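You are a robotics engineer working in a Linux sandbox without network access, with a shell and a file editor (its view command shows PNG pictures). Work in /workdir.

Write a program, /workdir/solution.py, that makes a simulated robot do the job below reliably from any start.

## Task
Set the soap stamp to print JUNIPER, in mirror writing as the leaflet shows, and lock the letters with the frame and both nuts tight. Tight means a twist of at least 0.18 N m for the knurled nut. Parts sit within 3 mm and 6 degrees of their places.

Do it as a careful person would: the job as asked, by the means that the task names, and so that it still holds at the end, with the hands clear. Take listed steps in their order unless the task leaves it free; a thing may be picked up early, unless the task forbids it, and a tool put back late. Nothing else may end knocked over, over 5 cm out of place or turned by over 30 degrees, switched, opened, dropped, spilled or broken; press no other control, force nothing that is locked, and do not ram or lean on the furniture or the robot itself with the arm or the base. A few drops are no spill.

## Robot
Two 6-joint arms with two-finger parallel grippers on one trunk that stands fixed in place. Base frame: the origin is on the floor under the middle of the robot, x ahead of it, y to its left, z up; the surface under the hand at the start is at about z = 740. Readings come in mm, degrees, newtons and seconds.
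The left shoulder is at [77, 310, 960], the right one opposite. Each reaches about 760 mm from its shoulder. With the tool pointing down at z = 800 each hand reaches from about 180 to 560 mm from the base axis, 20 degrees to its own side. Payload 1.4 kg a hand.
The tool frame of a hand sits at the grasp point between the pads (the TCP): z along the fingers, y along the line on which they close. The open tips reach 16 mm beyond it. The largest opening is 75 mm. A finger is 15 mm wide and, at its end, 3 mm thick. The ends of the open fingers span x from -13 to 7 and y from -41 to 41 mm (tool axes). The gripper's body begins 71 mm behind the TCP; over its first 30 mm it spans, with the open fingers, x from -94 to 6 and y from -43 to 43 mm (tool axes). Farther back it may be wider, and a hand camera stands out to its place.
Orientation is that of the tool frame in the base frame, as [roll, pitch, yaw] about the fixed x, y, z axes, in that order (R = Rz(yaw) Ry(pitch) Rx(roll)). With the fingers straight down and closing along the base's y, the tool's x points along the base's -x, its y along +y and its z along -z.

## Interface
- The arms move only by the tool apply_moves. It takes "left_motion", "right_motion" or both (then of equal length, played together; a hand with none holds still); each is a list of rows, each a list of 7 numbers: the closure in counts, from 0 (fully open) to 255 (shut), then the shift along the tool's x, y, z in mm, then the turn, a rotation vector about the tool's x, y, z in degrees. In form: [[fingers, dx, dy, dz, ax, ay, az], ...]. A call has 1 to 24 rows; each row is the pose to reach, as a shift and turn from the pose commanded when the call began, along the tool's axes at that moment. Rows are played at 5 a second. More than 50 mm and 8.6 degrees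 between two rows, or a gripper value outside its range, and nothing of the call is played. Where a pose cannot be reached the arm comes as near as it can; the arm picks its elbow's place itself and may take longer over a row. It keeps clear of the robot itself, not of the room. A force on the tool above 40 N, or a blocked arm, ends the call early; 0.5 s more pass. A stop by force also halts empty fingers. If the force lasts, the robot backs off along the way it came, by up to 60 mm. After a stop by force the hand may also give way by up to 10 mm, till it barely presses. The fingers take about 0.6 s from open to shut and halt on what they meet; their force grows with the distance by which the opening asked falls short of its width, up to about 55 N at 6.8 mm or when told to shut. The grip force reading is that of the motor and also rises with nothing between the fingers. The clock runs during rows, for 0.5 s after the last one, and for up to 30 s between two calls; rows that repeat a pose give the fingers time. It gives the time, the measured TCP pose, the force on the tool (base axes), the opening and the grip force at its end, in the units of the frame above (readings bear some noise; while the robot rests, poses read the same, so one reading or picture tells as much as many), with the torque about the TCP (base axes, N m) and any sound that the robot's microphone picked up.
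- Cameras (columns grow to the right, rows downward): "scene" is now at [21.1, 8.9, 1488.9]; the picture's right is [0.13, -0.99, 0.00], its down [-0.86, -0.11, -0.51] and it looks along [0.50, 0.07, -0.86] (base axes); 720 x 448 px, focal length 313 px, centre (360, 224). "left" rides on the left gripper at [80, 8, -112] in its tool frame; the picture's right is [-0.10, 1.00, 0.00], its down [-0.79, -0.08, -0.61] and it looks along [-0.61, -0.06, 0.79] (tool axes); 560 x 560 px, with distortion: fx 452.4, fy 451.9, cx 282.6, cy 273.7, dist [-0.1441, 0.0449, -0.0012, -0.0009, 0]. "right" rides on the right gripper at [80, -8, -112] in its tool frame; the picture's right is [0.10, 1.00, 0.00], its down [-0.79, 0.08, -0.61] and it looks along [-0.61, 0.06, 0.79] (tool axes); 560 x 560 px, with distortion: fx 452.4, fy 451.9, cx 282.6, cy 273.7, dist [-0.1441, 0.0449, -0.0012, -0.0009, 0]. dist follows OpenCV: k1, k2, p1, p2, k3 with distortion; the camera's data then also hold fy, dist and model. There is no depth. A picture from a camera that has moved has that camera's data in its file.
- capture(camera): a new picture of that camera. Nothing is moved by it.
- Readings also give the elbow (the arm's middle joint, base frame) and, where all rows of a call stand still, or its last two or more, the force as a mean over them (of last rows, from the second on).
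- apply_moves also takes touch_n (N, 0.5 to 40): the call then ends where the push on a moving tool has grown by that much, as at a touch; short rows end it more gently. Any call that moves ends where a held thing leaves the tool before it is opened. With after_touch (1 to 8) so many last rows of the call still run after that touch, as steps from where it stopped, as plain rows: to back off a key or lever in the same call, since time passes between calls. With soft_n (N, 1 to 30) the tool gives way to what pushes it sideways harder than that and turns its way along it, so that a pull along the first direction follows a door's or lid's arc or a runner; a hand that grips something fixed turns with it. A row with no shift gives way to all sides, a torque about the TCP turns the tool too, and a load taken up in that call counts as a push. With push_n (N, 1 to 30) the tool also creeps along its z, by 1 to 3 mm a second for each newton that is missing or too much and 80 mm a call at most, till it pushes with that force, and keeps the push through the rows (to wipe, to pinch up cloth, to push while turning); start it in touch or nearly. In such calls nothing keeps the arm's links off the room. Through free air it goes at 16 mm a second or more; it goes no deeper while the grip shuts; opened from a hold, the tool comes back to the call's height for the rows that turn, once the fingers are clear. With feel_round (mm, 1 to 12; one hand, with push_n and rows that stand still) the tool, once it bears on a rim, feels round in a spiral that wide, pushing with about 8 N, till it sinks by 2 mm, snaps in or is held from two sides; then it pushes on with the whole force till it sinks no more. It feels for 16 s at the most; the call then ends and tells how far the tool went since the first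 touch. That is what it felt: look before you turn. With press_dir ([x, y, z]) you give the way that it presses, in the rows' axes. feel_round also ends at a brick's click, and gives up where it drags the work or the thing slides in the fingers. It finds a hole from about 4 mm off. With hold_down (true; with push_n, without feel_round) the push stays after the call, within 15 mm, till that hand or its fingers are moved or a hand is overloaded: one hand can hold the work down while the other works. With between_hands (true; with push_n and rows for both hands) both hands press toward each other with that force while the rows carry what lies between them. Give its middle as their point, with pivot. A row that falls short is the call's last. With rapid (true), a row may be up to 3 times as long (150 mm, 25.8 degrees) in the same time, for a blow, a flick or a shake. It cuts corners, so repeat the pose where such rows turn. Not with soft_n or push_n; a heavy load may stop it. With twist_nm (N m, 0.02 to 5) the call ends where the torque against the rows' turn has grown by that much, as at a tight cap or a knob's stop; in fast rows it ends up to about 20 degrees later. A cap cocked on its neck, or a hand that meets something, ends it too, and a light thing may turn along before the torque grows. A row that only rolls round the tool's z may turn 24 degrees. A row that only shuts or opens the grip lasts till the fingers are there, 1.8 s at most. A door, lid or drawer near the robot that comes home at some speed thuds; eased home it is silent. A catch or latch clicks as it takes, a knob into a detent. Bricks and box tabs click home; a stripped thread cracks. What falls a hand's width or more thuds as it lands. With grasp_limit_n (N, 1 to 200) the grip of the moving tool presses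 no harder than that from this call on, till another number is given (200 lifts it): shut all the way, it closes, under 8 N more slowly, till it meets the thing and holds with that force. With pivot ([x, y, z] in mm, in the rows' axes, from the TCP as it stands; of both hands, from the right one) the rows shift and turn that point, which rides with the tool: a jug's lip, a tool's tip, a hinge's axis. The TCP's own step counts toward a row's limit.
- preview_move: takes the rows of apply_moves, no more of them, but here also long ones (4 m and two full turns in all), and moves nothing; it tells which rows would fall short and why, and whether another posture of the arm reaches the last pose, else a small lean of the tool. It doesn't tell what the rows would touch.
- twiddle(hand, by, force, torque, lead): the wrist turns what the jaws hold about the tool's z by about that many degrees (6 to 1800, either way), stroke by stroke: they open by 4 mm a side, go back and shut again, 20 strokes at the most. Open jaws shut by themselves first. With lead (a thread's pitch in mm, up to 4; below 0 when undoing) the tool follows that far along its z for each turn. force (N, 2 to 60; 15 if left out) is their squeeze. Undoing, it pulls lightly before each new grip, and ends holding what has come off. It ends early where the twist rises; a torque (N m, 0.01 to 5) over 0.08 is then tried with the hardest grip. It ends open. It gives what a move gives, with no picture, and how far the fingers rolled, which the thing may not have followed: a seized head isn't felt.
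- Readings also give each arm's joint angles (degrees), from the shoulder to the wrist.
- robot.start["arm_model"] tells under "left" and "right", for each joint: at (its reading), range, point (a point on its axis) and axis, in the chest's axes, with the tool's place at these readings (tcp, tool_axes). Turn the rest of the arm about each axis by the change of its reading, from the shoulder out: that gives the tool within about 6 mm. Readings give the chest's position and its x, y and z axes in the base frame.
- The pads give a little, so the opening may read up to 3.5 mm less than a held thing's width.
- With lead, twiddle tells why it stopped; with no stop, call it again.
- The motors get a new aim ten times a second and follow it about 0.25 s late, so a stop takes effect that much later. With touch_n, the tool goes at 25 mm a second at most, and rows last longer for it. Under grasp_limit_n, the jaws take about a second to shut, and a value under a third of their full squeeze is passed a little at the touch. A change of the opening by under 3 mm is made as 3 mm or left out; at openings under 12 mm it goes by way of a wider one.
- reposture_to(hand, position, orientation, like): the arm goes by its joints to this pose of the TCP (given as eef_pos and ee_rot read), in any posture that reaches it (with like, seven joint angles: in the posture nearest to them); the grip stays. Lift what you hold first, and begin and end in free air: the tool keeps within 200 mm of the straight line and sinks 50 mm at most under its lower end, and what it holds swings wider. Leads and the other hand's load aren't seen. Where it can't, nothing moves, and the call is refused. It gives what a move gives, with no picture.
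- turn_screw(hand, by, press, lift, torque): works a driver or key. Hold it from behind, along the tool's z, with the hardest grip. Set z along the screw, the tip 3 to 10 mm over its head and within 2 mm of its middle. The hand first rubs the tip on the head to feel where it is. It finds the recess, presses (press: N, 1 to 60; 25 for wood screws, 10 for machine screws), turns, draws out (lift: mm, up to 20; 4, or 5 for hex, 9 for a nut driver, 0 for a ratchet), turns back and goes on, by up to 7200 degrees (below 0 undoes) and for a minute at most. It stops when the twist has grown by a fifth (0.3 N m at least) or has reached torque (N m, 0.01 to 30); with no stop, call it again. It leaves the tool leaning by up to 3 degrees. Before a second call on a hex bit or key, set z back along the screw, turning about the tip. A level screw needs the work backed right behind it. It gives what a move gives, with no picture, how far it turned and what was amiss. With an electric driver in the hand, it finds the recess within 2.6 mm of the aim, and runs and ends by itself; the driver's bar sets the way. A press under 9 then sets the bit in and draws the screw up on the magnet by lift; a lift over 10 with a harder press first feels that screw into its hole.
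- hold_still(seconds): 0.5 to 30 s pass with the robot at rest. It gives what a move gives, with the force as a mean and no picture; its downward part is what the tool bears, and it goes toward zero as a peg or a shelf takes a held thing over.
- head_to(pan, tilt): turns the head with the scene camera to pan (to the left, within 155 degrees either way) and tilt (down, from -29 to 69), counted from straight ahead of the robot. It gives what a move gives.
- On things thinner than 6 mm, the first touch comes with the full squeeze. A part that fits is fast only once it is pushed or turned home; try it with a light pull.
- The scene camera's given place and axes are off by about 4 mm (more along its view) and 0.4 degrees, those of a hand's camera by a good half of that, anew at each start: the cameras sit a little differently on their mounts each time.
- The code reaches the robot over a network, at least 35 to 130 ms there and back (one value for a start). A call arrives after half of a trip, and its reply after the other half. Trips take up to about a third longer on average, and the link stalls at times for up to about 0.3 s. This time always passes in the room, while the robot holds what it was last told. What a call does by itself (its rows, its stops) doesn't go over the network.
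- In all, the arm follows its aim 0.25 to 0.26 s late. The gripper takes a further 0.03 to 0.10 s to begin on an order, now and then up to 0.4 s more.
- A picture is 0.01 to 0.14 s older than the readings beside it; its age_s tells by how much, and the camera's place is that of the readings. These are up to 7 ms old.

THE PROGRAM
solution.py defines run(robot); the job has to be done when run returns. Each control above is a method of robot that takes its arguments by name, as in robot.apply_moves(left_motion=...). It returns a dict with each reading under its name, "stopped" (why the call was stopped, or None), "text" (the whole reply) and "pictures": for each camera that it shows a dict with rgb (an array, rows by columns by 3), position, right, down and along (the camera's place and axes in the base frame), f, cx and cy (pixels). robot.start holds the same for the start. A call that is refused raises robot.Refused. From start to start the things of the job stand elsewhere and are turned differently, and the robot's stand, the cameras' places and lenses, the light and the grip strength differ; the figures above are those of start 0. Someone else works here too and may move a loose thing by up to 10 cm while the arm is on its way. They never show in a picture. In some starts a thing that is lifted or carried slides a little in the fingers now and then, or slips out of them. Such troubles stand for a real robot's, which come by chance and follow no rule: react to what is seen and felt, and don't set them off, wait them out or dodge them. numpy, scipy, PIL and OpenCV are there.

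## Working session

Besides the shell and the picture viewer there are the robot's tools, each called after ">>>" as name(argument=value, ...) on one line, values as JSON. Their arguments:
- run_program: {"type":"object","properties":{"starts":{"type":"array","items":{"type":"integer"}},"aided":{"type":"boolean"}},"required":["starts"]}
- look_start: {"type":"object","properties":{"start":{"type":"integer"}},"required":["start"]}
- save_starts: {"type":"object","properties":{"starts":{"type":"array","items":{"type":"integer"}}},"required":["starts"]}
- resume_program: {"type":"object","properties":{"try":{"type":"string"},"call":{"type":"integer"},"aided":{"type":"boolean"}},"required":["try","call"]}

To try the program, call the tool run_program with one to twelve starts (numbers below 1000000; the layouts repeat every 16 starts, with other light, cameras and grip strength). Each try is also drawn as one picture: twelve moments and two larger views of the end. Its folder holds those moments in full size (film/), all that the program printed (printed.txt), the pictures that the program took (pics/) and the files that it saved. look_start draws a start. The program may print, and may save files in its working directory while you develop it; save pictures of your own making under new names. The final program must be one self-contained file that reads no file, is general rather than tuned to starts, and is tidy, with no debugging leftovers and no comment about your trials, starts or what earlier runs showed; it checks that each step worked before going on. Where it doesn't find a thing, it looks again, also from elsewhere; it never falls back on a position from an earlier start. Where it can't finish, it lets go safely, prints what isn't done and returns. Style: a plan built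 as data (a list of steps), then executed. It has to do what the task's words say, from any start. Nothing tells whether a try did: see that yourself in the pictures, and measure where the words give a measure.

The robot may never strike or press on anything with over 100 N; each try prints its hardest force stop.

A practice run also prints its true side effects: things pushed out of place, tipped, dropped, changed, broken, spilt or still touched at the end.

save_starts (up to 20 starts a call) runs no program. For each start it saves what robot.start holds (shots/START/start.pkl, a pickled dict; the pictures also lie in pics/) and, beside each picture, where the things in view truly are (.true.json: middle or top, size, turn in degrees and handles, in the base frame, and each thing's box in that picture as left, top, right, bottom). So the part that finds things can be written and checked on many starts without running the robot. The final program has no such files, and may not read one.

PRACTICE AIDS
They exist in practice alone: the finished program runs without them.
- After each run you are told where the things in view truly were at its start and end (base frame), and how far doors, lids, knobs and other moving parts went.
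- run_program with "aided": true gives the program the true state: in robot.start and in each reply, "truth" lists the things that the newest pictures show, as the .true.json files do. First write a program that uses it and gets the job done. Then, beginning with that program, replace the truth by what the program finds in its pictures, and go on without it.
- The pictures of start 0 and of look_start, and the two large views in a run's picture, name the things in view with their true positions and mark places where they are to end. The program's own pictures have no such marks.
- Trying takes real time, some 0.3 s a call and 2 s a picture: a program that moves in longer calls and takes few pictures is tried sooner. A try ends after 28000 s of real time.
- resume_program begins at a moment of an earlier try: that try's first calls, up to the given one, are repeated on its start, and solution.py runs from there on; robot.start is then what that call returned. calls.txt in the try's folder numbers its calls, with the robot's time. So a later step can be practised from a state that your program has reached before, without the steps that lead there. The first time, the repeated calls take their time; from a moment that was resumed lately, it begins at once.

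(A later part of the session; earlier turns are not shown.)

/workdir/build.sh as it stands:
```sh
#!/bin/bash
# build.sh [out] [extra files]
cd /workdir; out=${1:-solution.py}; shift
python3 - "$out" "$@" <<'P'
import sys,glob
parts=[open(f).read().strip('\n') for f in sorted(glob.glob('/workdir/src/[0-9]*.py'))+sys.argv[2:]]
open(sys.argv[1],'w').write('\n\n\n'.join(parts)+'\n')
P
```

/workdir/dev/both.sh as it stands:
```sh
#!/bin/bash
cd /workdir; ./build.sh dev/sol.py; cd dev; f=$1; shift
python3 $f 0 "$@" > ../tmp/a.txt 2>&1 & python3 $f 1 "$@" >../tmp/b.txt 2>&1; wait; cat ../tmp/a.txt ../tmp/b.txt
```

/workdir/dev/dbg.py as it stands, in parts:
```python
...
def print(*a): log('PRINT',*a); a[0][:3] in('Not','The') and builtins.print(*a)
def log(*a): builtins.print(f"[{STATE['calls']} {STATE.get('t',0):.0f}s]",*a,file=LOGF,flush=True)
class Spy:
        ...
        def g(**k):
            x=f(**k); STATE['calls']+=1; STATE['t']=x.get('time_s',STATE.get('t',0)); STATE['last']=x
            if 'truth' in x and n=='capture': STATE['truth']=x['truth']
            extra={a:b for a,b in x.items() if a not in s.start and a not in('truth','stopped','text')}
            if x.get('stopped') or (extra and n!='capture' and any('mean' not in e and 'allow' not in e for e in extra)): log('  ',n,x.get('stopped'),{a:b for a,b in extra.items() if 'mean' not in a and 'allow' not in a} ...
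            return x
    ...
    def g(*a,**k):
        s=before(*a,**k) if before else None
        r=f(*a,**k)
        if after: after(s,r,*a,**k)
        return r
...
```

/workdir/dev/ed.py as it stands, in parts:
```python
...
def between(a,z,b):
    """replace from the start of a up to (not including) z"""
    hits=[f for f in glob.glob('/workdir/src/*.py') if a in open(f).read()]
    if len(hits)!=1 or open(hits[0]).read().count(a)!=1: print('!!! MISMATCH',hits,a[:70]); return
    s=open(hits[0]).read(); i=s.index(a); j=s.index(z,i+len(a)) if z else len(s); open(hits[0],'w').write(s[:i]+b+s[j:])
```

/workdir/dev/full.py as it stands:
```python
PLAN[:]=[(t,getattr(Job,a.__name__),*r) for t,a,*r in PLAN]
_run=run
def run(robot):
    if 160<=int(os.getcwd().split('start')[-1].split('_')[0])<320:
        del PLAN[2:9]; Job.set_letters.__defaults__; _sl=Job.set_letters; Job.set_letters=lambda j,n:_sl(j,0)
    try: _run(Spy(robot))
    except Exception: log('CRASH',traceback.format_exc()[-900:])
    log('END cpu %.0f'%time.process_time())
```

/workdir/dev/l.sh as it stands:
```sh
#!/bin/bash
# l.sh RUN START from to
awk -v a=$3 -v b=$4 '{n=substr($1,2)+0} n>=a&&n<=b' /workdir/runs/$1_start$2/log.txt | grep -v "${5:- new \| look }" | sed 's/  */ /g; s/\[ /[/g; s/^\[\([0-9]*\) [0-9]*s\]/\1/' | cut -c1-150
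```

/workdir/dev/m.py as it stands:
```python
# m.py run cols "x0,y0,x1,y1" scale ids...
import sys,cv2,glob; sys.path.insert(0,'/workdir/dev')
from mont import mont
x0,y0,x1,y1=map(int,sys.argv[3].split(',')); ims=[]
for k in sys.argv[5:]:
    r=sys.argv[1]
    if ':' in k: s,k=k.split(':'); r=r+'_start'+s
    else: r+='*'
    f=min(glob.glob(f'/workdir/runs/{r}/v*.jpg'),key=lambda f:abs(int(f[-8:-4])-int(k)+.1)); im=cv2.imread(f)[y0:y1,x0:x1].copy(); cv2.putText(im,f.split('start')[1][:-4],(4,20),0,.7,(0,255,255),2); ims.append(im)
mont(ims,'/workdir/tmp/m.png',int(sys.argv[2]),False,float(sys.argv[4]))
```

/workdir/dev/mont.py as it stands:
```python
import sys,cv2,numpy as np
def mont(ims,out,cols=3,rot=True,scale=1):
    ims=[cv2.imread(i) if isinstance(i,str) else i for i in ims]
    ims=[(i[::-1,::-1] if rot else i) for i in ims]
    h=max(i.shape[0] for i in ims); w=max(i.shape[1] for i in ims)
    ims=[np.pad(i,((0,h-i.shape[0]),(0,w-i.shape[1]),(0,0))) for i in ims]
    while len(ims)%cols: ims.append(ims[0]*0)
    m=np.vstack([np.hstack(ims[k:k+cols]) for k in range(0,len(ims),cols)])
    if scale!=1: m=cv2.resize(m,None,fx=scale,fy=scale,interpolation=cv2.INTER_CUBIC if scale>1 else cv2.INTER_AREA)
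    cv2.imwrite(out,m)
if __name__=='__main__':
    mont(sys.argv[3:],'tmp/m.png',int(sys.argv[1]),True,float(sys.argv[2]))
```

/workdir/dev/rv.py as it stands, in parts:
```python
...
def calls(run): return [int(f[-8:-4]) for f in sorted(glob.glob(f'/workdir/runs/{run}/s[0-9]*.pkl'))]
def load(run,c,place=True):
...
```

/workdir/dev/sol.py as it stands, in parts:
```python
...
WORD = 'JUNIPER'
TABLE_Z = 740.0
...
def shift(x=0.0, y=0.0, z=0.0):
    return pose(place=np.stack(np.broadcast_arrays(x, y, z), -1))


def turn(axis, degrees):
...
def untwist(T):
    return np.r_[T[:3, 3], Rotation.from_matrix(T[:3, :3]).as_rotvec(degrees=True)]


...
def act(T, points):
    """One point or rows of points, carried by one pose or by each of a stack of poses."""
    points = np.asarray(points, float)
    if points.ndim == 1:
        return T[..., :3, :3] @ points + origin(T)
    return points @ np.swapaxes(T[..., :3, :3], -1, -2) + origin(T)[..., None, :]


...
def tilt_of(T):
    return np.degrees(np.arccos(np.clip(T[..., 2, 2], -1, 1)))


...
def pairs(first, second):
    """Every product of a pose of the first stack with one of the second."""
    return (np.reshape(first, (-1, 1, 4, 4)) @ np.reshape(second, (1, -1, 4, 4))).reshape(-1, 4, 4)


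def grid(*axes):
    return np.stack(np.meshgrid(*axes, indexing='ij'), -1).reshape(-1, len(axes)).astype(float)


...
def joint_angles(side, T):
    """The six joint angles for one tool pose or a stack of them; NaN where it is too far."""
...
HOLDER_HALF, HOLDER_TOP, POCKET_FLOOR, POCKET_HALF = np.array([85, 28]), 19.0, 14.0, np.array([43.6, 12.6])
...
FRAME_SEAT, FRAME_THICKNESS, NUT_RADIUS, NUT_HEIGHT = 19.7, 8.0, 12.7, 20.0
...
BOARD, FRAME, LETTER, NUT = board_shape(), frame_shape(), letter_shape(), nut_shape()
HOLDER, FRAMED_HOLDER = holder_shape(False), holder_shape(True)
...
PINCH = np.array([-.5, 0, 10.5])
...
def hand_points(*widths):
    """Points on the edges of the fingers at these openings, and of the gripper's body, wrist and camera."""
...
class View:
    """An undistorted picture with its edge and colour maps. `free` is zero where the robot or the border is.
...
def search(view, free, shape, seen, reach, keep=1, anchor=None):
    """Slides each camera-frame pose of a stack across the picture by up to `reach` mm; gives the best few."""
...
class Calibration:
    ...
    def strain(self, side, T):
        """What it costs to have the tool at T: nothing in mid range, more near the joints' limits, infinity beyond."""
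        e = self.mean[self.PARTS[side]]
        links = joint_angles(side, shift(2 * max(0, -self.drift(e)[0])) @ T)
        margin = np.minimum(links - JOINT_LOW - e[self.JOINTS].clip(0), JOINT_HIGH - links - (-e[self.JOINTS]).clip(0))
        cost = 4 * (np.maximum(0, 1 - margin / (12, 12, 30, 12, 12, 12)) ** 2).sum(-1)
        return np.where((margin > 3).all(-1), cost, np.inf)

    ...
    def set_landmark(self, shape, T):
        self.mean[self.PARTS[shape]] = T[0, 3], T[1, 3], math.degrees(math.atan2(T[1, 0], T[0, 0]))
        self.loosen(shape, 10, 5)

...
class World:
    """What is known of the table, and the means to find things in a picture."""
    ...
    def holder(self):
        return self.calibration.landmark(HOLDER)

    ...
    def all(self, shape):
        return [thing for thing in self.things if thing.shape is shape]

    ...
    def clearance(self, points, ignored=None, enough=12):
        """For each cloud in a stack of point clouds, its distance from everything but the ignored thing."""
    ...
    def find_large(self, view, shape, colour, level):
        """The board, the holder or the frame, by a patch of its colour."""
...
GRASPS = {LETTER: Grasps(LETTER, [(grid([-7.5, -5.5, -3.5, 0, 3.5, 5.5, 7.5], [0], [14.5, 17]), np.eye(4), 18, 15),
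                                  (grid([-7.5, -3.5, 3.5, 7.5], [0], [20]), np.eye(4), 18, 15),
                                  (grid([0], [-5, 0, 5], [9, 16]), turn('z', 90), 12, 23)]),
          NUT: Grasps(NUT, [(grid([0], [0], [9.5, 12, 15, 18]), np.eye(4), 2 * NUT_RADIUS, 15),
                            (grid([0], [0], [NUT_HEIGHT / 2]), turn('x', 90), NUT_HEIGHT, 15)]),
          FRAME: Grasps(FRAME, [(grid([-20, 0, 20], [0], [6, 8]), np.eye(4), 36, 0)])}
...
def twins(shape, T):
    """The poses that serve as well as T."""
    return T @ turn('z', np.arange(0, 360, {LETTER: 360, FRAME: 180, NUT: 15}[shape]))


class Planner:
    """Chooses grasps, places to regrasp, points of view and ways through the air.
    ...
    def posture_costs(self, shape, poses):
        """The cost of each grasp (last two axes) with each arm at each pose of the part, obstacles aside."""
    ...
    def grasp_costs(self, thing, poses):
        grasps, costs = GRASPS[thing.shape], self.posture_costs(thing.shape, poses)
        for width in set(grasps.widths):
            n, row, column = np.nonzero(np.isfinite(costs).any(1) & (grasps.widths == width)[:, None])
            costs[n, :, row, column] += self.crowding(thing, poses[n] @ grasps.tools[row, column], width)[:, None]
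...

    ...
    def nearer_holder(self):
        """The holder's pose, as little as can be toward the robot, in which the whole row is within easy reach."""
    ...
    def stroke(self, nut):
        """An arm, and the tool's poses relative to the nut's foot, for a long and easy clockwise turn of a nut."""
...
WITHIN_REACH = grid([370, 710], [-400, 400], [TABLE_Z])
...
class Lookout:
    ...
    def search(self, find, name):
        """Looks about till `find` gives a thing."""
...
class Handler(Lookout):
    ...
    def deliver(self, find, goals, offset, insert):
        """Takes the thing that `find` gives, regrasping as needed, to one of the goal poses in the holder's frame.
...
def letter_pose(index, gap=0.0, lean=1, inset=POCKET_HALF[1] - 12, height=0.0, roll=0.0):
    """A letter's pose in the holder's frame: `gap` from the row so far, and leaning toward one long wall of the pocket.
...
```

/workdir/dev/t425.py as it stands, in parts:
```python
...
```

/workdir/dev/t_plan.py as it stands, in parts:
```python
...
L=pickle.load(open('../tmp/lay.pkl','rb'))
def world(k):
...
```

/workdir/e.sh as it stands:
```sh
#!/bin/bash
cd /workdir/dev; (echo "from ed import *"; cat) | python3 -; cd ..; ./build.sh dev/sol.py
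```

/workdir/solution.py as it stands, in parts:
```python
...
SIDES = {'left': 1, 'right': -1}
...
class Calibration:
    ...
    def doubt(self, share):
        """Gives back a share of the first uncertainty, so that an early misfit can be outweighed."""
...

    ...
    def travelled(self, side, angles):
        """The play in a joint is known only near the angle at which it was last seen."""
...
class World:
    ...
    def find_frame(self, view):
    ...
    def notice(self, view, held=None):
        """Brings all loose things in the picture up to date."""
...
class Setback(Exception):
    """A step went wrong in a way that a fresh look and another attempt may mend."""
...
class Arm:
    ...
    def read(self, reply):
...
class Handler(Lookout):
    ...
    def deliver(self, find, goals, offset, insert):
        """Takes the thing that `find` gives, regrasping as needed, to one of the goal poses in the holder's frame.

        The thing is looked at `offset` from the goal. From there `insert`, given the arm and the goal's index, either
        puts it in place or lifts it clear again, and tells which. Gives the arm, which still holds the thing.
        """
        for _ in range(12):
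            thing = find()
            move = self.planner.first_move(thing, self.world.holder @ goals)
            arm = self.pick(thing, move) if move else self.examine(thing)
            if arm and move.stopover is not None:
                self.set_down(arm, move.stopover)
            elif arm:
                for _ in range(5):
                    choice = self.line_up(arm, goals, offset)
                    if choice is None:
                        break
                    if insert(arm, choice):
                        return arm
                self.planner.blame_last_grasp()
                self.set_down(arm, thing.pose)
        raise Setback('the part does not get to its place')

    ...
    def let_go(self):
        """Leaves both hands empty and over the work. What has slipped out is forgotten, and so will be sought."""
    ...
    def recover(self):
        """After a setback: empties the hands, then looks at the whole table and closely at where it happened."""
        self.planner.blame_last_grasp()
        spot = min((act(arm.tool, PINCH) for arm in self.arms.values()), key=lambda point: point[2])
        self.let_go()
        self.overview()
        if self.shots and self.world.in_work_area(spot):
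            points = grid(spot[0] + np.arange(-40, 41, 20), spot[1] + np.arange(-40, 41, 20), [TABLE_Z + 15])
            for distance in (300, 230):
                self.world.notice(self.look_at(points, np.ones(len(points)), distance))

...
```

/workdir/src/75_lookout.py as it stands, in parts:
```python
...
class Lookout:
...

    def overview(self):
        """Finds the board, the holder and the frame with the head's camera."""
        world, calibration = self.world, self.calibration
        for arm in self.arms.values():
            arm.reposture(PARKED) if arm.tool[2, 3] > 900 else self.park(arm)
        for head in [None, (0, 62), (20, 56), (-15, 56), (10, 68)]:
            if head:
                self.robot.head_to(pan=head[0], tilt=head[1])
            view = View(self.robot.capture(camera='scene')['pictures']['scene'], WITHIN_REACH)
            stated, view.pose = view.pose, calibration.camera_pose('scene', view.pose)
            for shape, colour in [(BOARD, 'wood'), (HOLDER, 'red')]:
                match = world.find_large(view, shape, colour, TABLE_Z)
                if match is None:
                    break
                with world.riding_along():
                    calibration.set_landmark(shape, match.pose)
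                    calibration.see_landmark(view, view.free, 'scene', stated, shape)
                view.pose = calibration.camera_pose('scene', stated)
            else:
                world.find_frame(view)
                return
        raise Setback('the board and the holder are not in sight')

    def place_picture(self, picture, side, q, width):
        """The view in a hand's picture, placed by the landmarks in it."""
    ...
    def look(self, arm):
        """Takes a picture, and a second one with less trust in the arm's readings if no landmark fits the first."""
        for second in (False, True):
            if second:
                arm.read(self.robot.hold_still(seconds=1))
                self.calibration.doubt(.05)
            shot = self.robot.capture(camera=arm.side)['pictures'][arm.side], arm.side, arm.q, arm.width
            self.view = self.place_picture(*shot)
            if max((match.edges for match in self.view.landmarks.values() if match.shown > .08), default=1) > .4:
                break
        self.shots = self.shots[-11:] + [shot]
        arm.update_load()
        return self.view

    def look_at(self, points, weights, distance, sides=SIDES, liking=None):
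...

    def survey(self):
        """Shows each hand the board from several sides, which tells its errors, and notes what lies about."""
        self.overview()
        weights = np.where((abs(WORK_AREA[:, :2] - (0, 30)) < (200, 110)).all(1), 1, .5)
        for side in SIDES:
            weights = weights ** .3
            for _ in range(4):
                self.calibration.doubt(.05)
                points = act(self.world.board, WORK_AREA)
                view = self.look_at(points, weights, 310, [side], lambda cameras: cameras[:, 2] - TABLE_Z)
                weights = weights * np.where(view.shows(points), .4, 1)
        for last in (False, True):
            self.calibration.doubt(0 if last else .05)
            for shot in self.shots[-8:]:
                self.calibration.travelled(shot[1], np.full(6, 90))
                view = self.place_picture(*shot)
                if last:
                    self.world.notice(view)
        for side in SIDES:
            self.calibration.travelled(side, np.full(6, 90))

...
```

```bash
cd /workdir && cat > dev/t_reach.py <<'E'
from t_plan import *
import glob
np.set_printoptions(precision=1)
def means():
    f='../tmp/means.pkl'
    if not os.path.exists(f):
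        M={}
        for r in sorted(glob.glob('/workdir/runs/0*')):
            if int(r.split('/')[-1][:3])<27: continue
            s=sorted(glob.glob(r+'/s0*.pkl'))
            if len(s)>30 and '441' not in r: M[r.split('start')[1]]=pickle.load(open(s[29],'rb'))['mean']
        pickle.dump(M,open(f,'wb'))
    return pickle.load(open(f,'rb'))
if __name__=='__main__':
  if sys.argv[1]=='0': print({k:np.r_[L[k]['type holder']['centre'][:2],L[k]['type holder']['yaw']].round().tolist() for k in L})
  for k in map(int,sys.argv[2:]):
    for st,m in list(means().items())[int(sys.argv[1])::2]:
        w,N=world(k); p=Planner(w); w.calibration.mean[:52]=m[:52]; H=p.nearer_holder(); s='%d %s e4 %4.1f %4.1f pull %2.0f yaw %3.0f '%(k,st,m[3],m[29],(w.holder-H)[0,3],untwist(inv(w.holder)@H)[5])
        w.calibration.set_landmark(HOLDER,shift(3*((w.holder-H)[0,3]>1))@H); out=[]
        for i,n in enumerate(list(WORD)+['rame','nut0','nut1']):
            th=N[n]
            if i<7: G=w.holder@letter_pose(i); goals=w.holder@np.array([letter_pose(i,.3,l,.5,0,4.5) for l in (1,-1)])
            elif i==7: G=w.holder@shift(z=19.7); goals=twins(FRAME,G@shift(z=2))
            else: G=w.holder@shift(68*(2*i-17),0,27.7); goals=twins(NUT,G@shift(z=6))
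            if i in (0,6,7,8,9):
                C=p.grasp_costs(th,goals)
                if i<7: C=C[:,:,GRASPS[LETTER].widths==18]
                out.append(C.min())
            th.pose=G; th.base=HOLDER
        for n in ['nut0','nut1']:
            try: sd,g=p.stroke(N[n]); out.append(len(g))
            except Setback: out.append(np.inf)
        print(s,np.array(out))
E
cd dev; python3 -c "import sys; from t_reach import *; print(len(means()))"; cd ..; time dev/both.sh t_reach.py 9
```

```text
31
{0: [528.0, 40.0, -90.0], 1: [581.0, 46.0, -90.0], 2: [521.0, 76.0, -88.0], 3: [574.0, 161.0, -93.0], 4: [530.0, 213.0, -96.0], 5: [417.0, 81.0, 90.0], 6: [528.0, 140.0, -90.0], 7: [526.0, -41.0, -91.0], 8: [463.0, 41.0, -88.0], 9: [635.0, 62.0, -88.0], 10: [430.0, -47.0, 86.0], 11: [476.0, 212.0, -89.0], 12: [424.0, 14.0, 85.0], 13: [579.0, 119.0, -95.0], 14: [513.0, 27.0, -88.0], 15: [466.0, 220.0, -91.0]}
9 1 e4  0.3  3.1 pull 42 yaw  -0  [ 2.1  1.6  2.6  0.8  1.7 19.  13. ]
9 12 e4 -0.6  3.0 pull 42 yaw  -0  [ 2.7  1.7  3.   0.9  1.7 19.  13. ]
9 14 e4  0.8  0.7 pull 42 yaw  -0  [ 1.9  1.6  2.6  0.8  1.7 19.  13. ]
9 3 e4  1.5  0.5 pull 42 yaw  -0  [ 2.7  1.6  2.7  0.9  1.7 19.  13. ]
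9 7 e4  7.6 -0.3 pull 42 yaw  -0  [ 1.9  1.6  2.6  0.9  1.8 19.  13. ]
9 9 e4 -0.2  1.2 pull 42 yaw  -0  [ 1.9  1.6  2.6  0.8  1.7 19.  13. ]
9 403 e4  1.3  0.0 pull 42 yaw  -0  [ 2.6  1.7  2.7  0.9  1.8 19.  13. ]
9 406 e4  0.0 -0.8 pull 42 yaw  -0  [ 1.9  1.6  2.6  0.8  1.8 19.  13. ]
9 409 e4 -0.4  2.4 pull 42 yaw  -0  [ 2.2  1.7  3.3  0.9  1.7 19.  13. ]
9 412 e4 -0.8  2.2 pull 42 yaw  -0  [ 2.6  1.7  3.   0.9  1.7 19.  13. ]
9 401 e4  0.3  2.8 pull 42 yaw  -0  [ 2.2  1.7  2.8  0.9  1.7 19.  13. ]
9 415 e4  2.5 -1.3 pull 42 yaw  -0  [ 2.1  1.7  2.7  0.9  1.8 19.  13. ]
9 420 e4 -4.2 -2.7 pull  0 yaw  -0  [ inf  inf  inf  2.1  3.3 13.   inf]
9 425 e4 -0.7  1.5 pull 42 yaw  -0  [ 2.6  1.9  4.5  1.   1.7 19.  13. ]
9 428 e4 -0.8  1.8 pull 42 yaw  -0  [ 2.9  1.8  3.8  0.9  1.7 19.  13. ]
9 430 e4  1.0  0.9 pull 42 yaw  -0  [ 1.9  1.6  2.6  0.8  1.7 19.  13. ]
9 10 e4  2.3 -1.7 pull 42 yaw  -0  [ 2.4  1.6  2.6  0.8  1.8 19.  13. ]
9 13 e4  4.0  5.5 pull 42 yaw  -0  [ 2.1  1.6  2.6  0.8  1.7 19.  13. ]
9 15 e4  2.7 -0.9 pull 42 yaw  -0  [ 2.1  1.6  2.6  0.9  1.8 19.  13. ]
9 4 e4 -4.0 -2.3 pull  0 yaw  -0  [inf inf inf 2.2 3.2 7.  7. ]
9 8 e4 -0.3 -0.5 pull 42 yaw  -0  [ 1.9  1.6  2.6  0.9  1.8 19.  13. ]
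9 400 e4  0.5 -1.4 pull 42 yaw  -0  [ 1.9  1.6  2.6  0.8  1.8 19.  13. ]
9 405 e4 -2.7 -4.5 pull 42 yaw   3  [ 3.   1.6  2.2  1.1  2.2 19.   7. ]
9 407 e4  8.0 -0.6 pull 42 yaw  -0  [ 1.9  1.6  2.6  0.8  1.8 19.  13. ]
9 411 e4  0.0 -1.1 pull 42 yaw  -0  [ 2.2  1.6  2.6  0.8  1.8 19.  13. ]
9 413 e4  3.9  4.9 pull 42 yaw  -0  [ 2.1  1.6  2.6  0.8  1.7 19.  13. ]
9 402 e4  2.8 -2.1 pull 42 yaw  -0  [ 2.4  1.6  2.6  0.8  1.8 19.  13. ]
9 419 e4  1.5 -0.1 pull 42 yaw  -0  [ 2.6  1.6  2.6  0.9  1.8 19.  13. ]
9 424 e4  0.0 -0.7 pull 42 yaw  -0  [ 1.9  1.7  2.8  0.9  1.8 19.  13. ]
9 426 e4  2.3 -1.6 pull 42 yaw  -0  [ 2.4  1.6  2.6  0.8  1.8 19.  13. ]
9 429 e4  3.8  5.1 pull 42 yaw  -0  [ 2.1  1.6  2.6  0.8  1.7 19.  13. ]
real	0m30.778s
user	0m57.494s
sys	0m2.832s
```

```bash
cd /workdir && ./e.sh <<'E'
rep('''        return np.where((margin > 3).all(-1), cost, np.inf)''','''        return np.where((margin > 1.3).all(-1), cost + 10 * (margin < 3).any(-1), np.inf)''')
rep('''grid([-20, 0, 20], [0], [6, 8])''','''grid([-40, -20, 0, 20, 40], [0], [6, 8])''')
rep('''            self.costs[row] = np.where(fouls | (area < 24), np.inf, (50 / (area + 1)) ** 2)''','''            lopsided = (norm(act(tools[0], PINCH) - shape.middle) / 36) ** 4
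            self.costs[row] = np.where(fouls | (area < 24), np.inf, (50 / (area + 1)) ** 2 + lopsided)''')
E
dev/both.sh t_reach.py 9 | grep -E " (420|4|405|425|428|409|1) e4"; cd dev; python3 t425.py | sed -n '/seat posture/,$p'
```

```text
9 1 e4  0.3  3.1 pull 42 yaw  -0  [ 2.1  1.6  2.7  0.8  1.7 19.  13. ]
9 409 e4 -0.4  2.4 pull 42 yaw  -0  [ 2.2  1.7  3.4  0.9  1.7 19.  13. ]
9 420 e4 -4.2 -2.7 pull  0 yaw  -0  [ inf  inf  inf  2.1  3.3 13.   7. ]
9 425 e4 -0.7  1.5 pull 42 yaw  -0  [ 2.6  1.9  4.6  1.   1.7 19.  13. ]
9 428 e4 -0.8  1.8 pull 42 yaw  -0  [ 2.9  1.8  4.   0.9  1.7 19.  13. ]
9 4 e4 -4.0 -2.3 pull  0 yaw  -0  [inf inf inf 2.2 3.2 7.  7. ]
9 405 e4 -2.7 -4.5 pull 42 yaw   3  [ 3.   1.6  2.3  1.1  2.2 19.   7. ]
seat posture
   0 1 [inf inf inf inf inf inf inf inf inf inf inf inf inf 4.9 4.3 inf inf]
   0 5 [inf inf inf inf inf inf inf inf inf inf inf inf inf inf  3. inf inf]
   0 9 [inf inf inf inf inf inf inf inf inf inf inf inf inf inf 3.2 inf inf]
   0 13 [ inf  inf  inf  inf  inf  inf  inf  inf  inf  inf  inf  inf  inf  inf 14.2  inf  inf]
seat all
   0 1 [inf inf inf inf inf inf inf inf inf inf inf inf inf 9.1 inf inf inf]
```

```bash
cd /workdir/dev && cat > t425b.py <<'E'
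from rv import *
R='031_start425'; cs=calls(R); c=[x for x in cs if x>=352][2]
w,v,d=load(R,c); P=d['job'].planner; fr=w.all(FRAME)[0]
seat=w.holder@shift(.4,0,2+FRAME_SEAT); g=GRASPS[FRAME]; pts=hand_points(36,48)
for r in (1,3,5,7,9,11):
  for col in (4,5,6):
    T=seat@g.tools[r,col]; X=act(T,pts); gaps=w.clearance(X[:,None],fr); k=gaps.argmin()
    print(r,col,'gap %.1f'%gaps[k],pts[k],act(inv(w.holder),X[k]),joint_angles('left',T)[2:],'c %.1f'%g.costs[r,col], [ '%.1f'%w.calibration.strain('left',seat@turn('x',a)@g.tools[r,col]) for a in (-4,0,2,4)])
E
python3 t425b.py
```

```text
1 4 gap 1.4 [ -5.5 -19.5  16. ] [-41.18  19.5   20.44] [ 34.61  61.13  60.53 101.81] c 1.6 ['inf', 'inf', '2.0', '0.8']
1 5 gap 1.3 [ -5.5 -19.5  16. ] [-40.22  19.5   20.29] [ 38.63  56.43  52.99 100.75] c 1.6 ['inf', '3.1', '1.4', '0.6']
1 6 gap -0.0 [-98.    52.44 -56.  ] [-155.57  -52.44    5.78] [ 40.58  52.65  45.44 100.  ] c 1.6 ['inf', '2.5', '1.2', '0.6']
3 4 gap 3.4 [ -5.5 -19.5  16. ] [-41.18  19.5   22.44] [ 34.54  61.39  60.53 101.81] c 1.7 ['inf', 'inf', '2.0', '0.8']
3 5 gap 3.3 [ -5.5 -19.5  16. ] [-40.22  19.5   22.29] [ 38.65  56.65  52.99 100.75] c 1.6 ['inf', '3.1', '1.4', '0.6']
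3 6 gap 2.0 [-98.    52.44 -56.  ] [-155.57  -52.44    7.78] [ 40.67  52.84  45.44 100.  ] c 1.6 ['inf', '2.5', '1.2', '0.5']
5 4 gap 1.4 [ -5.5 -19.5  16. ] [-21.18  19.5   20.44] [ 31.39  61.58  60.76 104.2 ] c 0.2 ['inf', 'inf', '2.7', '1.2']
5 5 gap 1.3 [ -5.5 -19.5  16. ] [-20.22  19.5   20.29] [ 37.22  55.55  53.26 103.37] c 0.1 ['inf', 'inf', '1.7', '0.8']
5 6 gap -0.0 [-98.    52.44 -56.  ] [-135.57  -52.44    5.78] [ 40.37  50.65  45.74 102.96] c 0.1 ['inf', '2.5', '1.3', '0.6']
7 4 gap 3.4 [ -5.5 -19.5  16. ] [-21.18  19.5   22.44] [ 31.32  61.85  60.76 104.2 ] c 0.3 ['inf', 'inf', '2.7', '1.2']
7 5 gap 3.3 [ -5.5 -19.5  16. ] [-20.22  19.5   22.29] [ 37.24  55.77  53.26 103.37] c 0.2 ['inf', 'inf', '1.7', '0.7']
7 6 gap 2.0 [-98.    52.44 -56.  ] [-135.57  -52.44    7.78] [ 40.47  50.83  45.74 102.96] c 0.2 ['inf', '2.5', '1.3', '0.6']
9 4 gap 1.4 [ -5.5 -19.5  16. ] [-1.18 19.5  20.44] [ 25.97  63.19  61.04 106.53] c 0.1 ['inf', 'inf', 'inf', '1.7']
9 5 gap 1.3 [ -5.5 -19.5  16. ] [-0.22 19.5  20.29] [ 34.78  55.23  53.58 105.94] c 0.0 ['inf', 'inf', '2.2', '1.0']
9 6 gap -0.0 [-98.    52.44 -56.  ] [-115.57  -52.44    5.78] [ 39.35  49.12  46.11 105.84] c 0.0 ['inf', '2.9', '1.5', '0.7']
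11 4 gap 3.4 [ -5.5 -19.5  16. ] [-1.18 19.5  22.44] [ 25.86  63.47  61.04 106.53] c 0.2 ['inf', 'inf', 'inf', '1.7']
11 5 gap 3.3 [ -5.5 -19.5  16. ] [-0.22 19.5  22.29] [ 34.81  55.45  53.58 105.94] c 0.1 ['inf', 'inf', '2.1', '1.0']
11 6 gap 2.0 [-98.    52.44 -56.  ] [-115.57  -52.44    7.78] [ 39.45  49.3   46.11 105.84] c 0.1 ['inf', '2.8', '1.4', '0.7']
```

```bash
cd /workdir && ./e.sh <<'E'
rep('''grid([-40, -20, 0, 20, 40], [0], [6, 8])''','''grid([-20, 0, 20], [0], [6, 8])''')
rep('''            lopsided = (norm(act(tools[0], PINCH) - shape.middle) / 36) ** 4
            self.costs[row] = np.where(fouls | (area < 24), np.inf, (50 / (area + 1)) ** 2 + lopsided)''','''            self.costs[row] = np.where(fouls | (area < 24), np.inf, (50 / (area + 1)) ** 2)''')
rep('''                costs = self.posture_costs(LETTER, T @ shift([-37, 37], 0, POCKET_FLOOR))[..., beside_row]
''','''                costs = self.posture_costs(LETTER, T @ ends)[..., beside_row].min((1, 2)).reshape(2, 3) + (0, 8, 8)
''')
rep('''min(20, costs.min((1, 2)).max()) + trouble''','''min(40, costs.min(1).max()) + trouble''')
rep('''                      & (grasps.widths == 18)[:, None])
        for way''','''                      & (grasps.widths == 18)[:, None])
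        ends = pairs(shift([-37, 37], 0, POCKET_FLOOR), turn('x', [0, -4.5, 4.5]))
        for way''')
rep('''        seats = twins(FRAME, shift(.4, 0, FRAME_SEAT))

        def lower(arm, choice):''','''        def find():
            return self.search(lambda: self.world.all(FRAME), 'the frame')[0]

        def lower(arm, choice):''')
rep('''        arm = self.deliver(lambda: self.search(lambda: self.world.all(FRAME), 'the frame')[0], shift(z=2) @ seats,
                           (0, 0, 42), lower)
''','''        level = shift(.4, 0, FRAME_SEAT)
        seats = self.planner.easiest_seats(find(), level)
        arm = self.deliver(find, shift(z=2) @ seats, (0, 0, 42), lower)
''')
rep('''        seat = self.world.holder @ seats[0]
        match = sight''','''        seat = self.world.holder @ level
        match = sight''')
rep('''    def costs_around(self''','''    def easiest_seats(self, frame, level):
        """Both ways round for the frame on the holder: level, or a little aslant if that spares the arm a stretch."""
        def cost(seats):
            return self.grasp_costs(frame, self.world.holder @ shift(z=2) @ seats).min() + tilt_of(seats[0]) ** 2 / 6

        return min((twins(FRAME, level @ turn('x', roll)) for roll in (0, -2, 2, -4, 4)), key=cost)

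    def costs_around(self''')
E
sed -i 's/goals=twins(FRAME,G@shift(z=2))/goals=w.holder@shift(z=2)@p.easiest_seats(th,shift(z=19.7)); s+="roll%.0f"%tilt_of(goals[0])/' dev/t_reach.py
dev/both.sh t_reach.py 9 1 3 13| grep -E " (420|4|405|425|1) e4|inf|^[^9].*roll[24]"; dev/both.sh t_reach.py 5 10 12 4 7| grep -E "inf|roll[24]|pull +[1-9]| 1[0-9]\.[0-9]"
```

```text
9 1 e4  0.3  3.1 pull 42 yaw  -0 roll0 [ 2.1  1.6  2.6  0.8  1.7 19.  13. ]
9 420 e4 -4.2 -2.7 pull 42 yaw   6 roll2 [ inf  2.3  5.   1.1  2.6 13.   7. ]
9 425 e4 -0.7  1.5 pull 42 yaw  -0 roll2 [ 2.6  1.9  3.1  1.   1.7 19.  13. ]
1 1 e4  0.3  3.1 pull  0 yaw   0 roll0 [ 1.7  1.4  1.7  0.7  1.3 19.  13. ]
1 420 e4 -4.2 -2.7 pull 35 yaw   0 roll0 [ 1.6  1.5  1.9  0.7  1.  19.  13. ]
1 425 e4 -0.7  1.5 pull 28 yaw  -3 roll0 [ 0.7  1.2  1.1  0.7  1.  19.  19. ]
3 1 e4  0.3  3.1 pull 21 yaw  -0 roll0 [ 0.4  0.9  0.8  0.4  0.6 25.  19. ]
3 420 e4 -4.2 -2.7 pull 21 yaw  10 roll0 [ 0.6  0.9  1.   0.7  1.1 19.  13. ]
3 425 e4 -0.7  1.5 pull 28 yaw   3 roll0 [ 0.4  0.9  0.8  0.4  0.5 25.  19. ]
13 1 e4  0.3  3.1 pull 14 yaw   6 roll0 [ 0.6  0.9  0.9  0.5  0.9 25.  13. ]
13 420 e4 -4.2 -2.7 pull 21 yaw  10 roll0 [ 0.8  1.2  1.4  0.7  1.5 19.  13. ]
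13 425 e4 -0.7  1.5 pull 21 yaw   6 roll0 [ 0.5  0.9  0.9  0.5  0.8 25.  13. ]
9 4 e4 -4.0 -2.3 pull 42 yaw   6 roll4 [ inf  2.3  5.8  1.1  2.5 13.   7. ]
9 405 e4 -2.7 -4.5 pull 42 yaw   3 roll0 [ 3.   1.6  2.2  1.1  2.2 19.   7. ]
1 4 e4 -4.0 -2.3 pull 35 yaw   0 roll0 [ 1.7  1.5  2.   0.7  1.  19.  13. ]
1 405 e4 -2.7 -4.5 pull 28 yaw  -3 roll0 [ 0.8  1.2  1.3  0.7  1.3 19.  13. ]
3 4 e4 -4.0 -2.3 pull 21 yaw  10 roll0 [ 0.6  0.9  1.   0.7  1.1 19.  13. ]
3 405 e4 -2.7 -4.5 pull 28 yaw   3 roll0 [ 0.4  0.9  0.8  0.4  0.5 25.  19. ]
13 4 e4 -4.0 -2.3 pull 21 yaw  10 roll0 [ 0.8  1.2  1.5  0.7  1.5 19.  13. ]
13 405 e4 -2.7 -4.5 pull 21 yaw   6 roll0 [ 0.5  0.9  0.9  0.5  0.9 25.  13. ]
Still running in the background as job /tmp/bash_jobs.1000/94c5534bae4b (pid 12539).
```

```bash
cd /workdir && cat /tmp/bash_jobs.1000/94c5534bae4b/stdout | tail -n +21; kill -- -$(cat /tmp/bash_jobs.1000/94c5534bae4b/pid) 2>/dev/null; cat > dev/t_later.py <<'E'
from rv import *
import json,re
out=[]
fs=[f for f in sorted(glob.glob('/workdir/runs/0*/pics/*_scene.png')) if int(f.split('/')[3][:3])>=24 and '/000_' not in f]
B=[];H=[]
for f in fs[int(sys.argv[1])::2]:
    pic=json.load(open(f[:-4]+'.json')); pic['rgb']=cv2.imread(f)[:,:,::-1].copy(); v=View(pic,WITHIN_REACH); w=World()
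    b=w.find_large(v,BOARD,'wood',TABLE_Z); w.calibration.set_landmark(BOARD,b.pose); h=w.find_large(v,HOLDER,'red',TABLE_Z)
    B.append((b.edges,b.score,b.colours['wood'],b.colours['bare']))
    if h is None or h.edges<.58: print(f[14:],h and '%.2f %.0f'%(h.edges,h.score))
print(len(B),np.min(B,0))
if sys.argv[1]=='0':
  for r in sorted(glob.glob('/workdir/runs/0*/log.txt')):
    if int(r.split('/')[3][:3])<27: continue
    L=[eval(re.search(r'\[\(.*\)\]',l)[0])[0] for l in open(r) if '  look' in l and int(l[1:].split()[0])<40][-8:]
    if L: out.append('%s:%s'%(r.split('start')[1][:-8],','.join('%d'%(100*e) for e in sorted([e for e,s in L if s>.3])[-2:])))
  print(*out)
E
dev/both.sh t_later.py
```

```text
030_start409/pics/069_scene.png 0.53 566
030_start409/pics/129_scene.png 0.58 607
030_start409/pics/159_scene.png 0.56 593
030_start409/pics/522_scene.png 0.57 605
030_start413/pics/559_scene.png 0.48 419
55 [   0.73 1086.48    0.59    0.87]
1:78,80 10:72,78 12:75,76 13:79,84 14:76,77 15:80,82 3:78,80 4:81,83 7:71,79 8:75,83 9:78,79 9:63,65 12: 400:76,76 403:79,81 405:76,83 406:79,84 407:78,79 409:83,85 411:79,87 412:72,73 413:77,79 415:79,86 401:79,79 402:76,78 415:84,84 419:78,84 420:79,80 424:77,77 425:77,77 426:79,80 428:74,76 429:77,80 430:83,87 441:12,15
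030_start409/pics/084_scene.png 0.58 610
030_start409/pics/115_scene.png 0.58 607
030_start409/pics/144_scene.png 0.55 585
030_start409/pics/173_scene.png 0.56 590
030_start409/pics/191_scene.png 0.58 611
030_start413/pics/423_scene.png 0.57 591
030_start413/pics/757_scene.png 0.50 537
55 [   0.69 1074.08    0.59    0.85]
```

```bash
cd /workdir && ./e.sh <<'E'
rep('''        for head in [None, (0, 62), (20, 56), (-15, 56), (10, 68)]:
            if head:
                self.robot.head_to(pan=head[0], tilt=head[1])
            view =''','''        for _ in range(5):
            view =''')
rep('''                world.find_frame(view)
                return
        raise''','''                world.find_frame(view)
                return
            self.turn_head()
        raise''')
rep('''    def overview(self):''','''    def turn_head(self):
        self.robot.head_to(pan=self.chance.uniform(-10, 25), tilt=self.chance.uniform(52, 66))

    def overview(self):''')
between('''        for last in (False, True):''','''        for side in SIDES:
            self.calibration.travelled(side, np.full(6, 90))''','''        self.calibration.doubt(.05)
        holders = [self.review(shot).landmarks[HOLDER] for shot in self.shots[-8:]]
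        if not any(match.edges > .45 and match.shown > .3 for match in holders):
            self.calibration.doubt(1)
            self.shots = []
            raise Setback('the hands do not see the holder where the head saw it')
        for shot in self.shots[-8:]:
            self.world.notice(self.review(shot))
''')
rep('''    def survey(self):''','''    def review(self, shot):
        """Places an earlier picture anew, with what has been learnt since."""
        self.calibration.travelled(shot[1], np.full(6, 90))
        return self.place_picture(*shot)

    def survey(self):''')
rep('''        self.let_go()
        self.overview()''','''        self.let_go()
        self.turn_head()
        self.overview()''')
E
sed -n '/def review/,/def search/p' src/75_lookout.py; ./build.sh solution.py dev/dbg.py dev/full.py; python3 -c "import ast;ast.parse(open('solution.py').read())"; df -h /workdir | tail -1; du -sh runs
```

```text
    def review(self, shot):
        """Places an earlier picture anew, with what has been learnt since."""
        self.calibration.travelled(shot[1], np.full(6, 90))
        return self.place_picture(*shot)

    def survey(self):
        """Shows each hand the board from several sides, which tells its errors, and notes what lies about."""
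        self.overview()
        weights = np.where((abs(WORK_AREA[:, :2] - (0, 30)) < (200, 110)).all(1), 1, .5)
        for side in SIDES:
            weights = weights ** .3
            for _ in range(4):
                self.calibration.doubt(.05)
                points = act(self.world.board, WORK_AREA)
                view = self.look_at(points, weights, 310, [side], lambda cameras: cameras[:, 2] - TABLE_Z)
                weights = weights * np.where(view.shows(points), .4, 1)
        self.calibration.doubt(.05)
        holders = [self.review(shot).landmarks[HOLDER] for shot in self.shots[-8:]]
        if not any(match.edges > .45 and match.shown > .3 for match in holders):
            self.calibration.doubt(1)
            self.shots = []
            raise Setback('the hands do not see the holder where the head saw it')
        for shot in self.shots[-8:]:
            self.world.notice(self.review(shot))
        for side in SIDES:
            self.calibration.travelled(side, np.full(6, 90))

    def search(self, find, name):
/dev/vda        252G  6.7G   75G   9% /
5.0G	runs
```

```bash
cd /workdir && dev/l.sh 031 428 36 75 '^\[[0-9]* [0-9]*s\]      ' | cut -c1-260 | tail -25; echo; dev/l.sh 031 429 325 350 '^\[[0-9]* [0-9]*s\]      ' | cut -c1-220; python3 dev/m.py 031 2 0,0,1120,1000 .6 429:341 429:$(ls runs/031_start429/v0*.jpg | sed 's/.*v0*//;s/.jpg//' | awk '$1<341' | tail -2 | head -1)
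```

```text
36 picked 17.2
39 look 39 left [(0.67, 0.67), (0.9, 0.25)] [304. 42.3 -90.1 423.7 16.2 84.7]
39 in hand 0.95 [35.2 26.3 50.2 4.7 -2. 0. ] slip [0. -0.1 2.2] true:j d[-0.2 2.1 1.6] z801 yaw84.0 tilt7
39 glyph J [0.8 -0. ] True 1.51/0.93
49 glyph J [0.8 -0. ] True 1.59/0.93
52 glyph J [2.8 -0. ] True 1.88/0.77
52 SET J [37.4] [[424.0, 14.0, 760.0]] j[37 -1 26]/0 cpu 77
52 pick U [230.6 -52.5 752.5] tilt 0 right blind 0.0 [0. -0. 16.] 12 lean 0 [268.1 63. 747.8 -0. -0. -120. ]
54 apply_moves None {'right hand out of reach, approached as far as the arm can': "row 20 (row 20: the arm would meet the robot's body; short by 10.0 
54 SETBACK the right arm stopped: right hand out of reach, approached as far as the arm can
54 PRINT set letter U: the right arm stopped: right hand out of reach, approached as far as the arm can
63 lost R [210.6 77.5 750.6]
63 pick U [231. -54. 752.5] tilt 0 right blind 0.0 [-7.5 -0. 20. ] 18 lean 8 [268.1 61.4 747.8 0. 0. 90. ]
71 picked 16.8
73 in hand 0.86 [30.1 160.6 40.9 0.4 -1. 5.2] slip [0.8 0.6 -0.9] true:u d[-1.5 2.6 -0.6] z794 yaw90.0 tilt0
73 new R [209.9 78.9 750.5] tilt 101 score 204

327 glyph E [2.4 -0.4] True 1.63/0.72
327 glyph R [1.6 -0.4] True 1.91/0.72
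327 SET R [-35.8] [[565.0, 122.0, 760.0]] j[37 0 26]/0 u[25 0 26]/0 n[13 0 26]/0 i[1 0 26]/0 p[-11 -1 26]/0 e[-23 -1 26]/0 r[-36 0 26]/0 cpu 229
331 look 331 left [(0.77, 0.69), (0.47, 0.23)] [454.2 87.6 -90.2 565.2 119.3 -88.9]
331 holder look [565.2 119.3 -88.9] [('type hol', [565.0, 122.0, 760.0], -89.0, 0), ('type boa', [455.0, 90.0, 747.0], -90.0, 0)]
331 glyph J [2.8 -0. ] True 1.78/0.53
331 glyph U [2.8 -0. ] True 1.81/0.75
331 glyph N [2.8 -0.4] True 1.82/0.49
331 glyph I [2.8 -0.8] True 1.66/0.34
331 glyph P [2.4 -0.4] True 1.93/1.07
331 glyph E [2.4 -0.4] True 2.15/0.59
331 glyph R [1.6 -0.4] True 1.98/0.83
331 pick frame [485.3 86.9 758.9] tilt 1 left blind 0.0 [-20. -0. 8.] 36 lean 22 direct
339 picked 35.1
341 in hand 0.77 [-0. 0.7 64.2 -0.2 -0.3 0.5] slip [0.5 -0.1 0.6] true: d[0.6 -2.5 1.2] z807 yaw-88.0 tilt0
341 SETBACK the holder is not where it was
341 PRINT put the frame over the letters: the holder is not where it was
345 in hand 0.75 [29.6 -80.3 49.2 -0.4 0.5 -1. ] slip [0.1 -0.1 -0.2] true: d[-0.9 -3. 0.2] z793 yaw-90.0 tilt0
349 set down [485.9 87.4 759.7] tilt 0 True true: d[-1.1 -2.6 0.7] z759 yaw-90.0 tilt0
```

View /workdir/tmp/m.png

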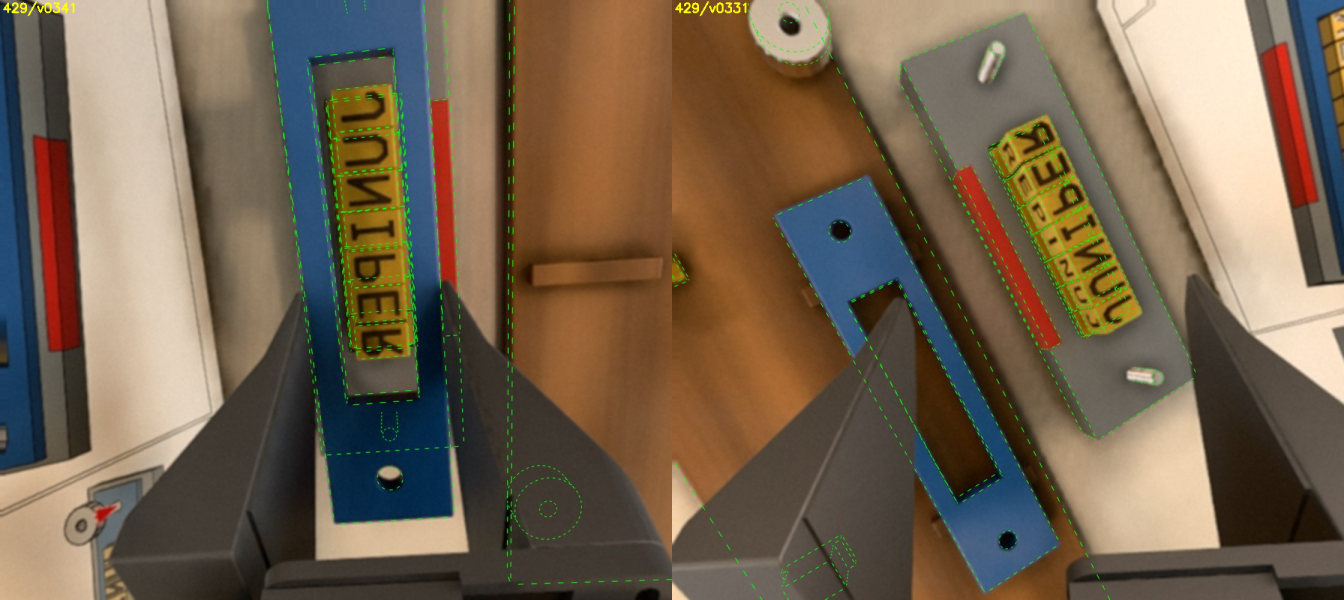

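```bash
cd /workdir && ./e.sh <<'E'
rep('''shift(z=2) @ seats, (0, 0, 42), lower)''','''shift(z=2) @ seats, (-36, 0, 42), lower)''')
E
./build.sh solution.py dev/dbg.py dev/full.py
```

```text
(no output)
```

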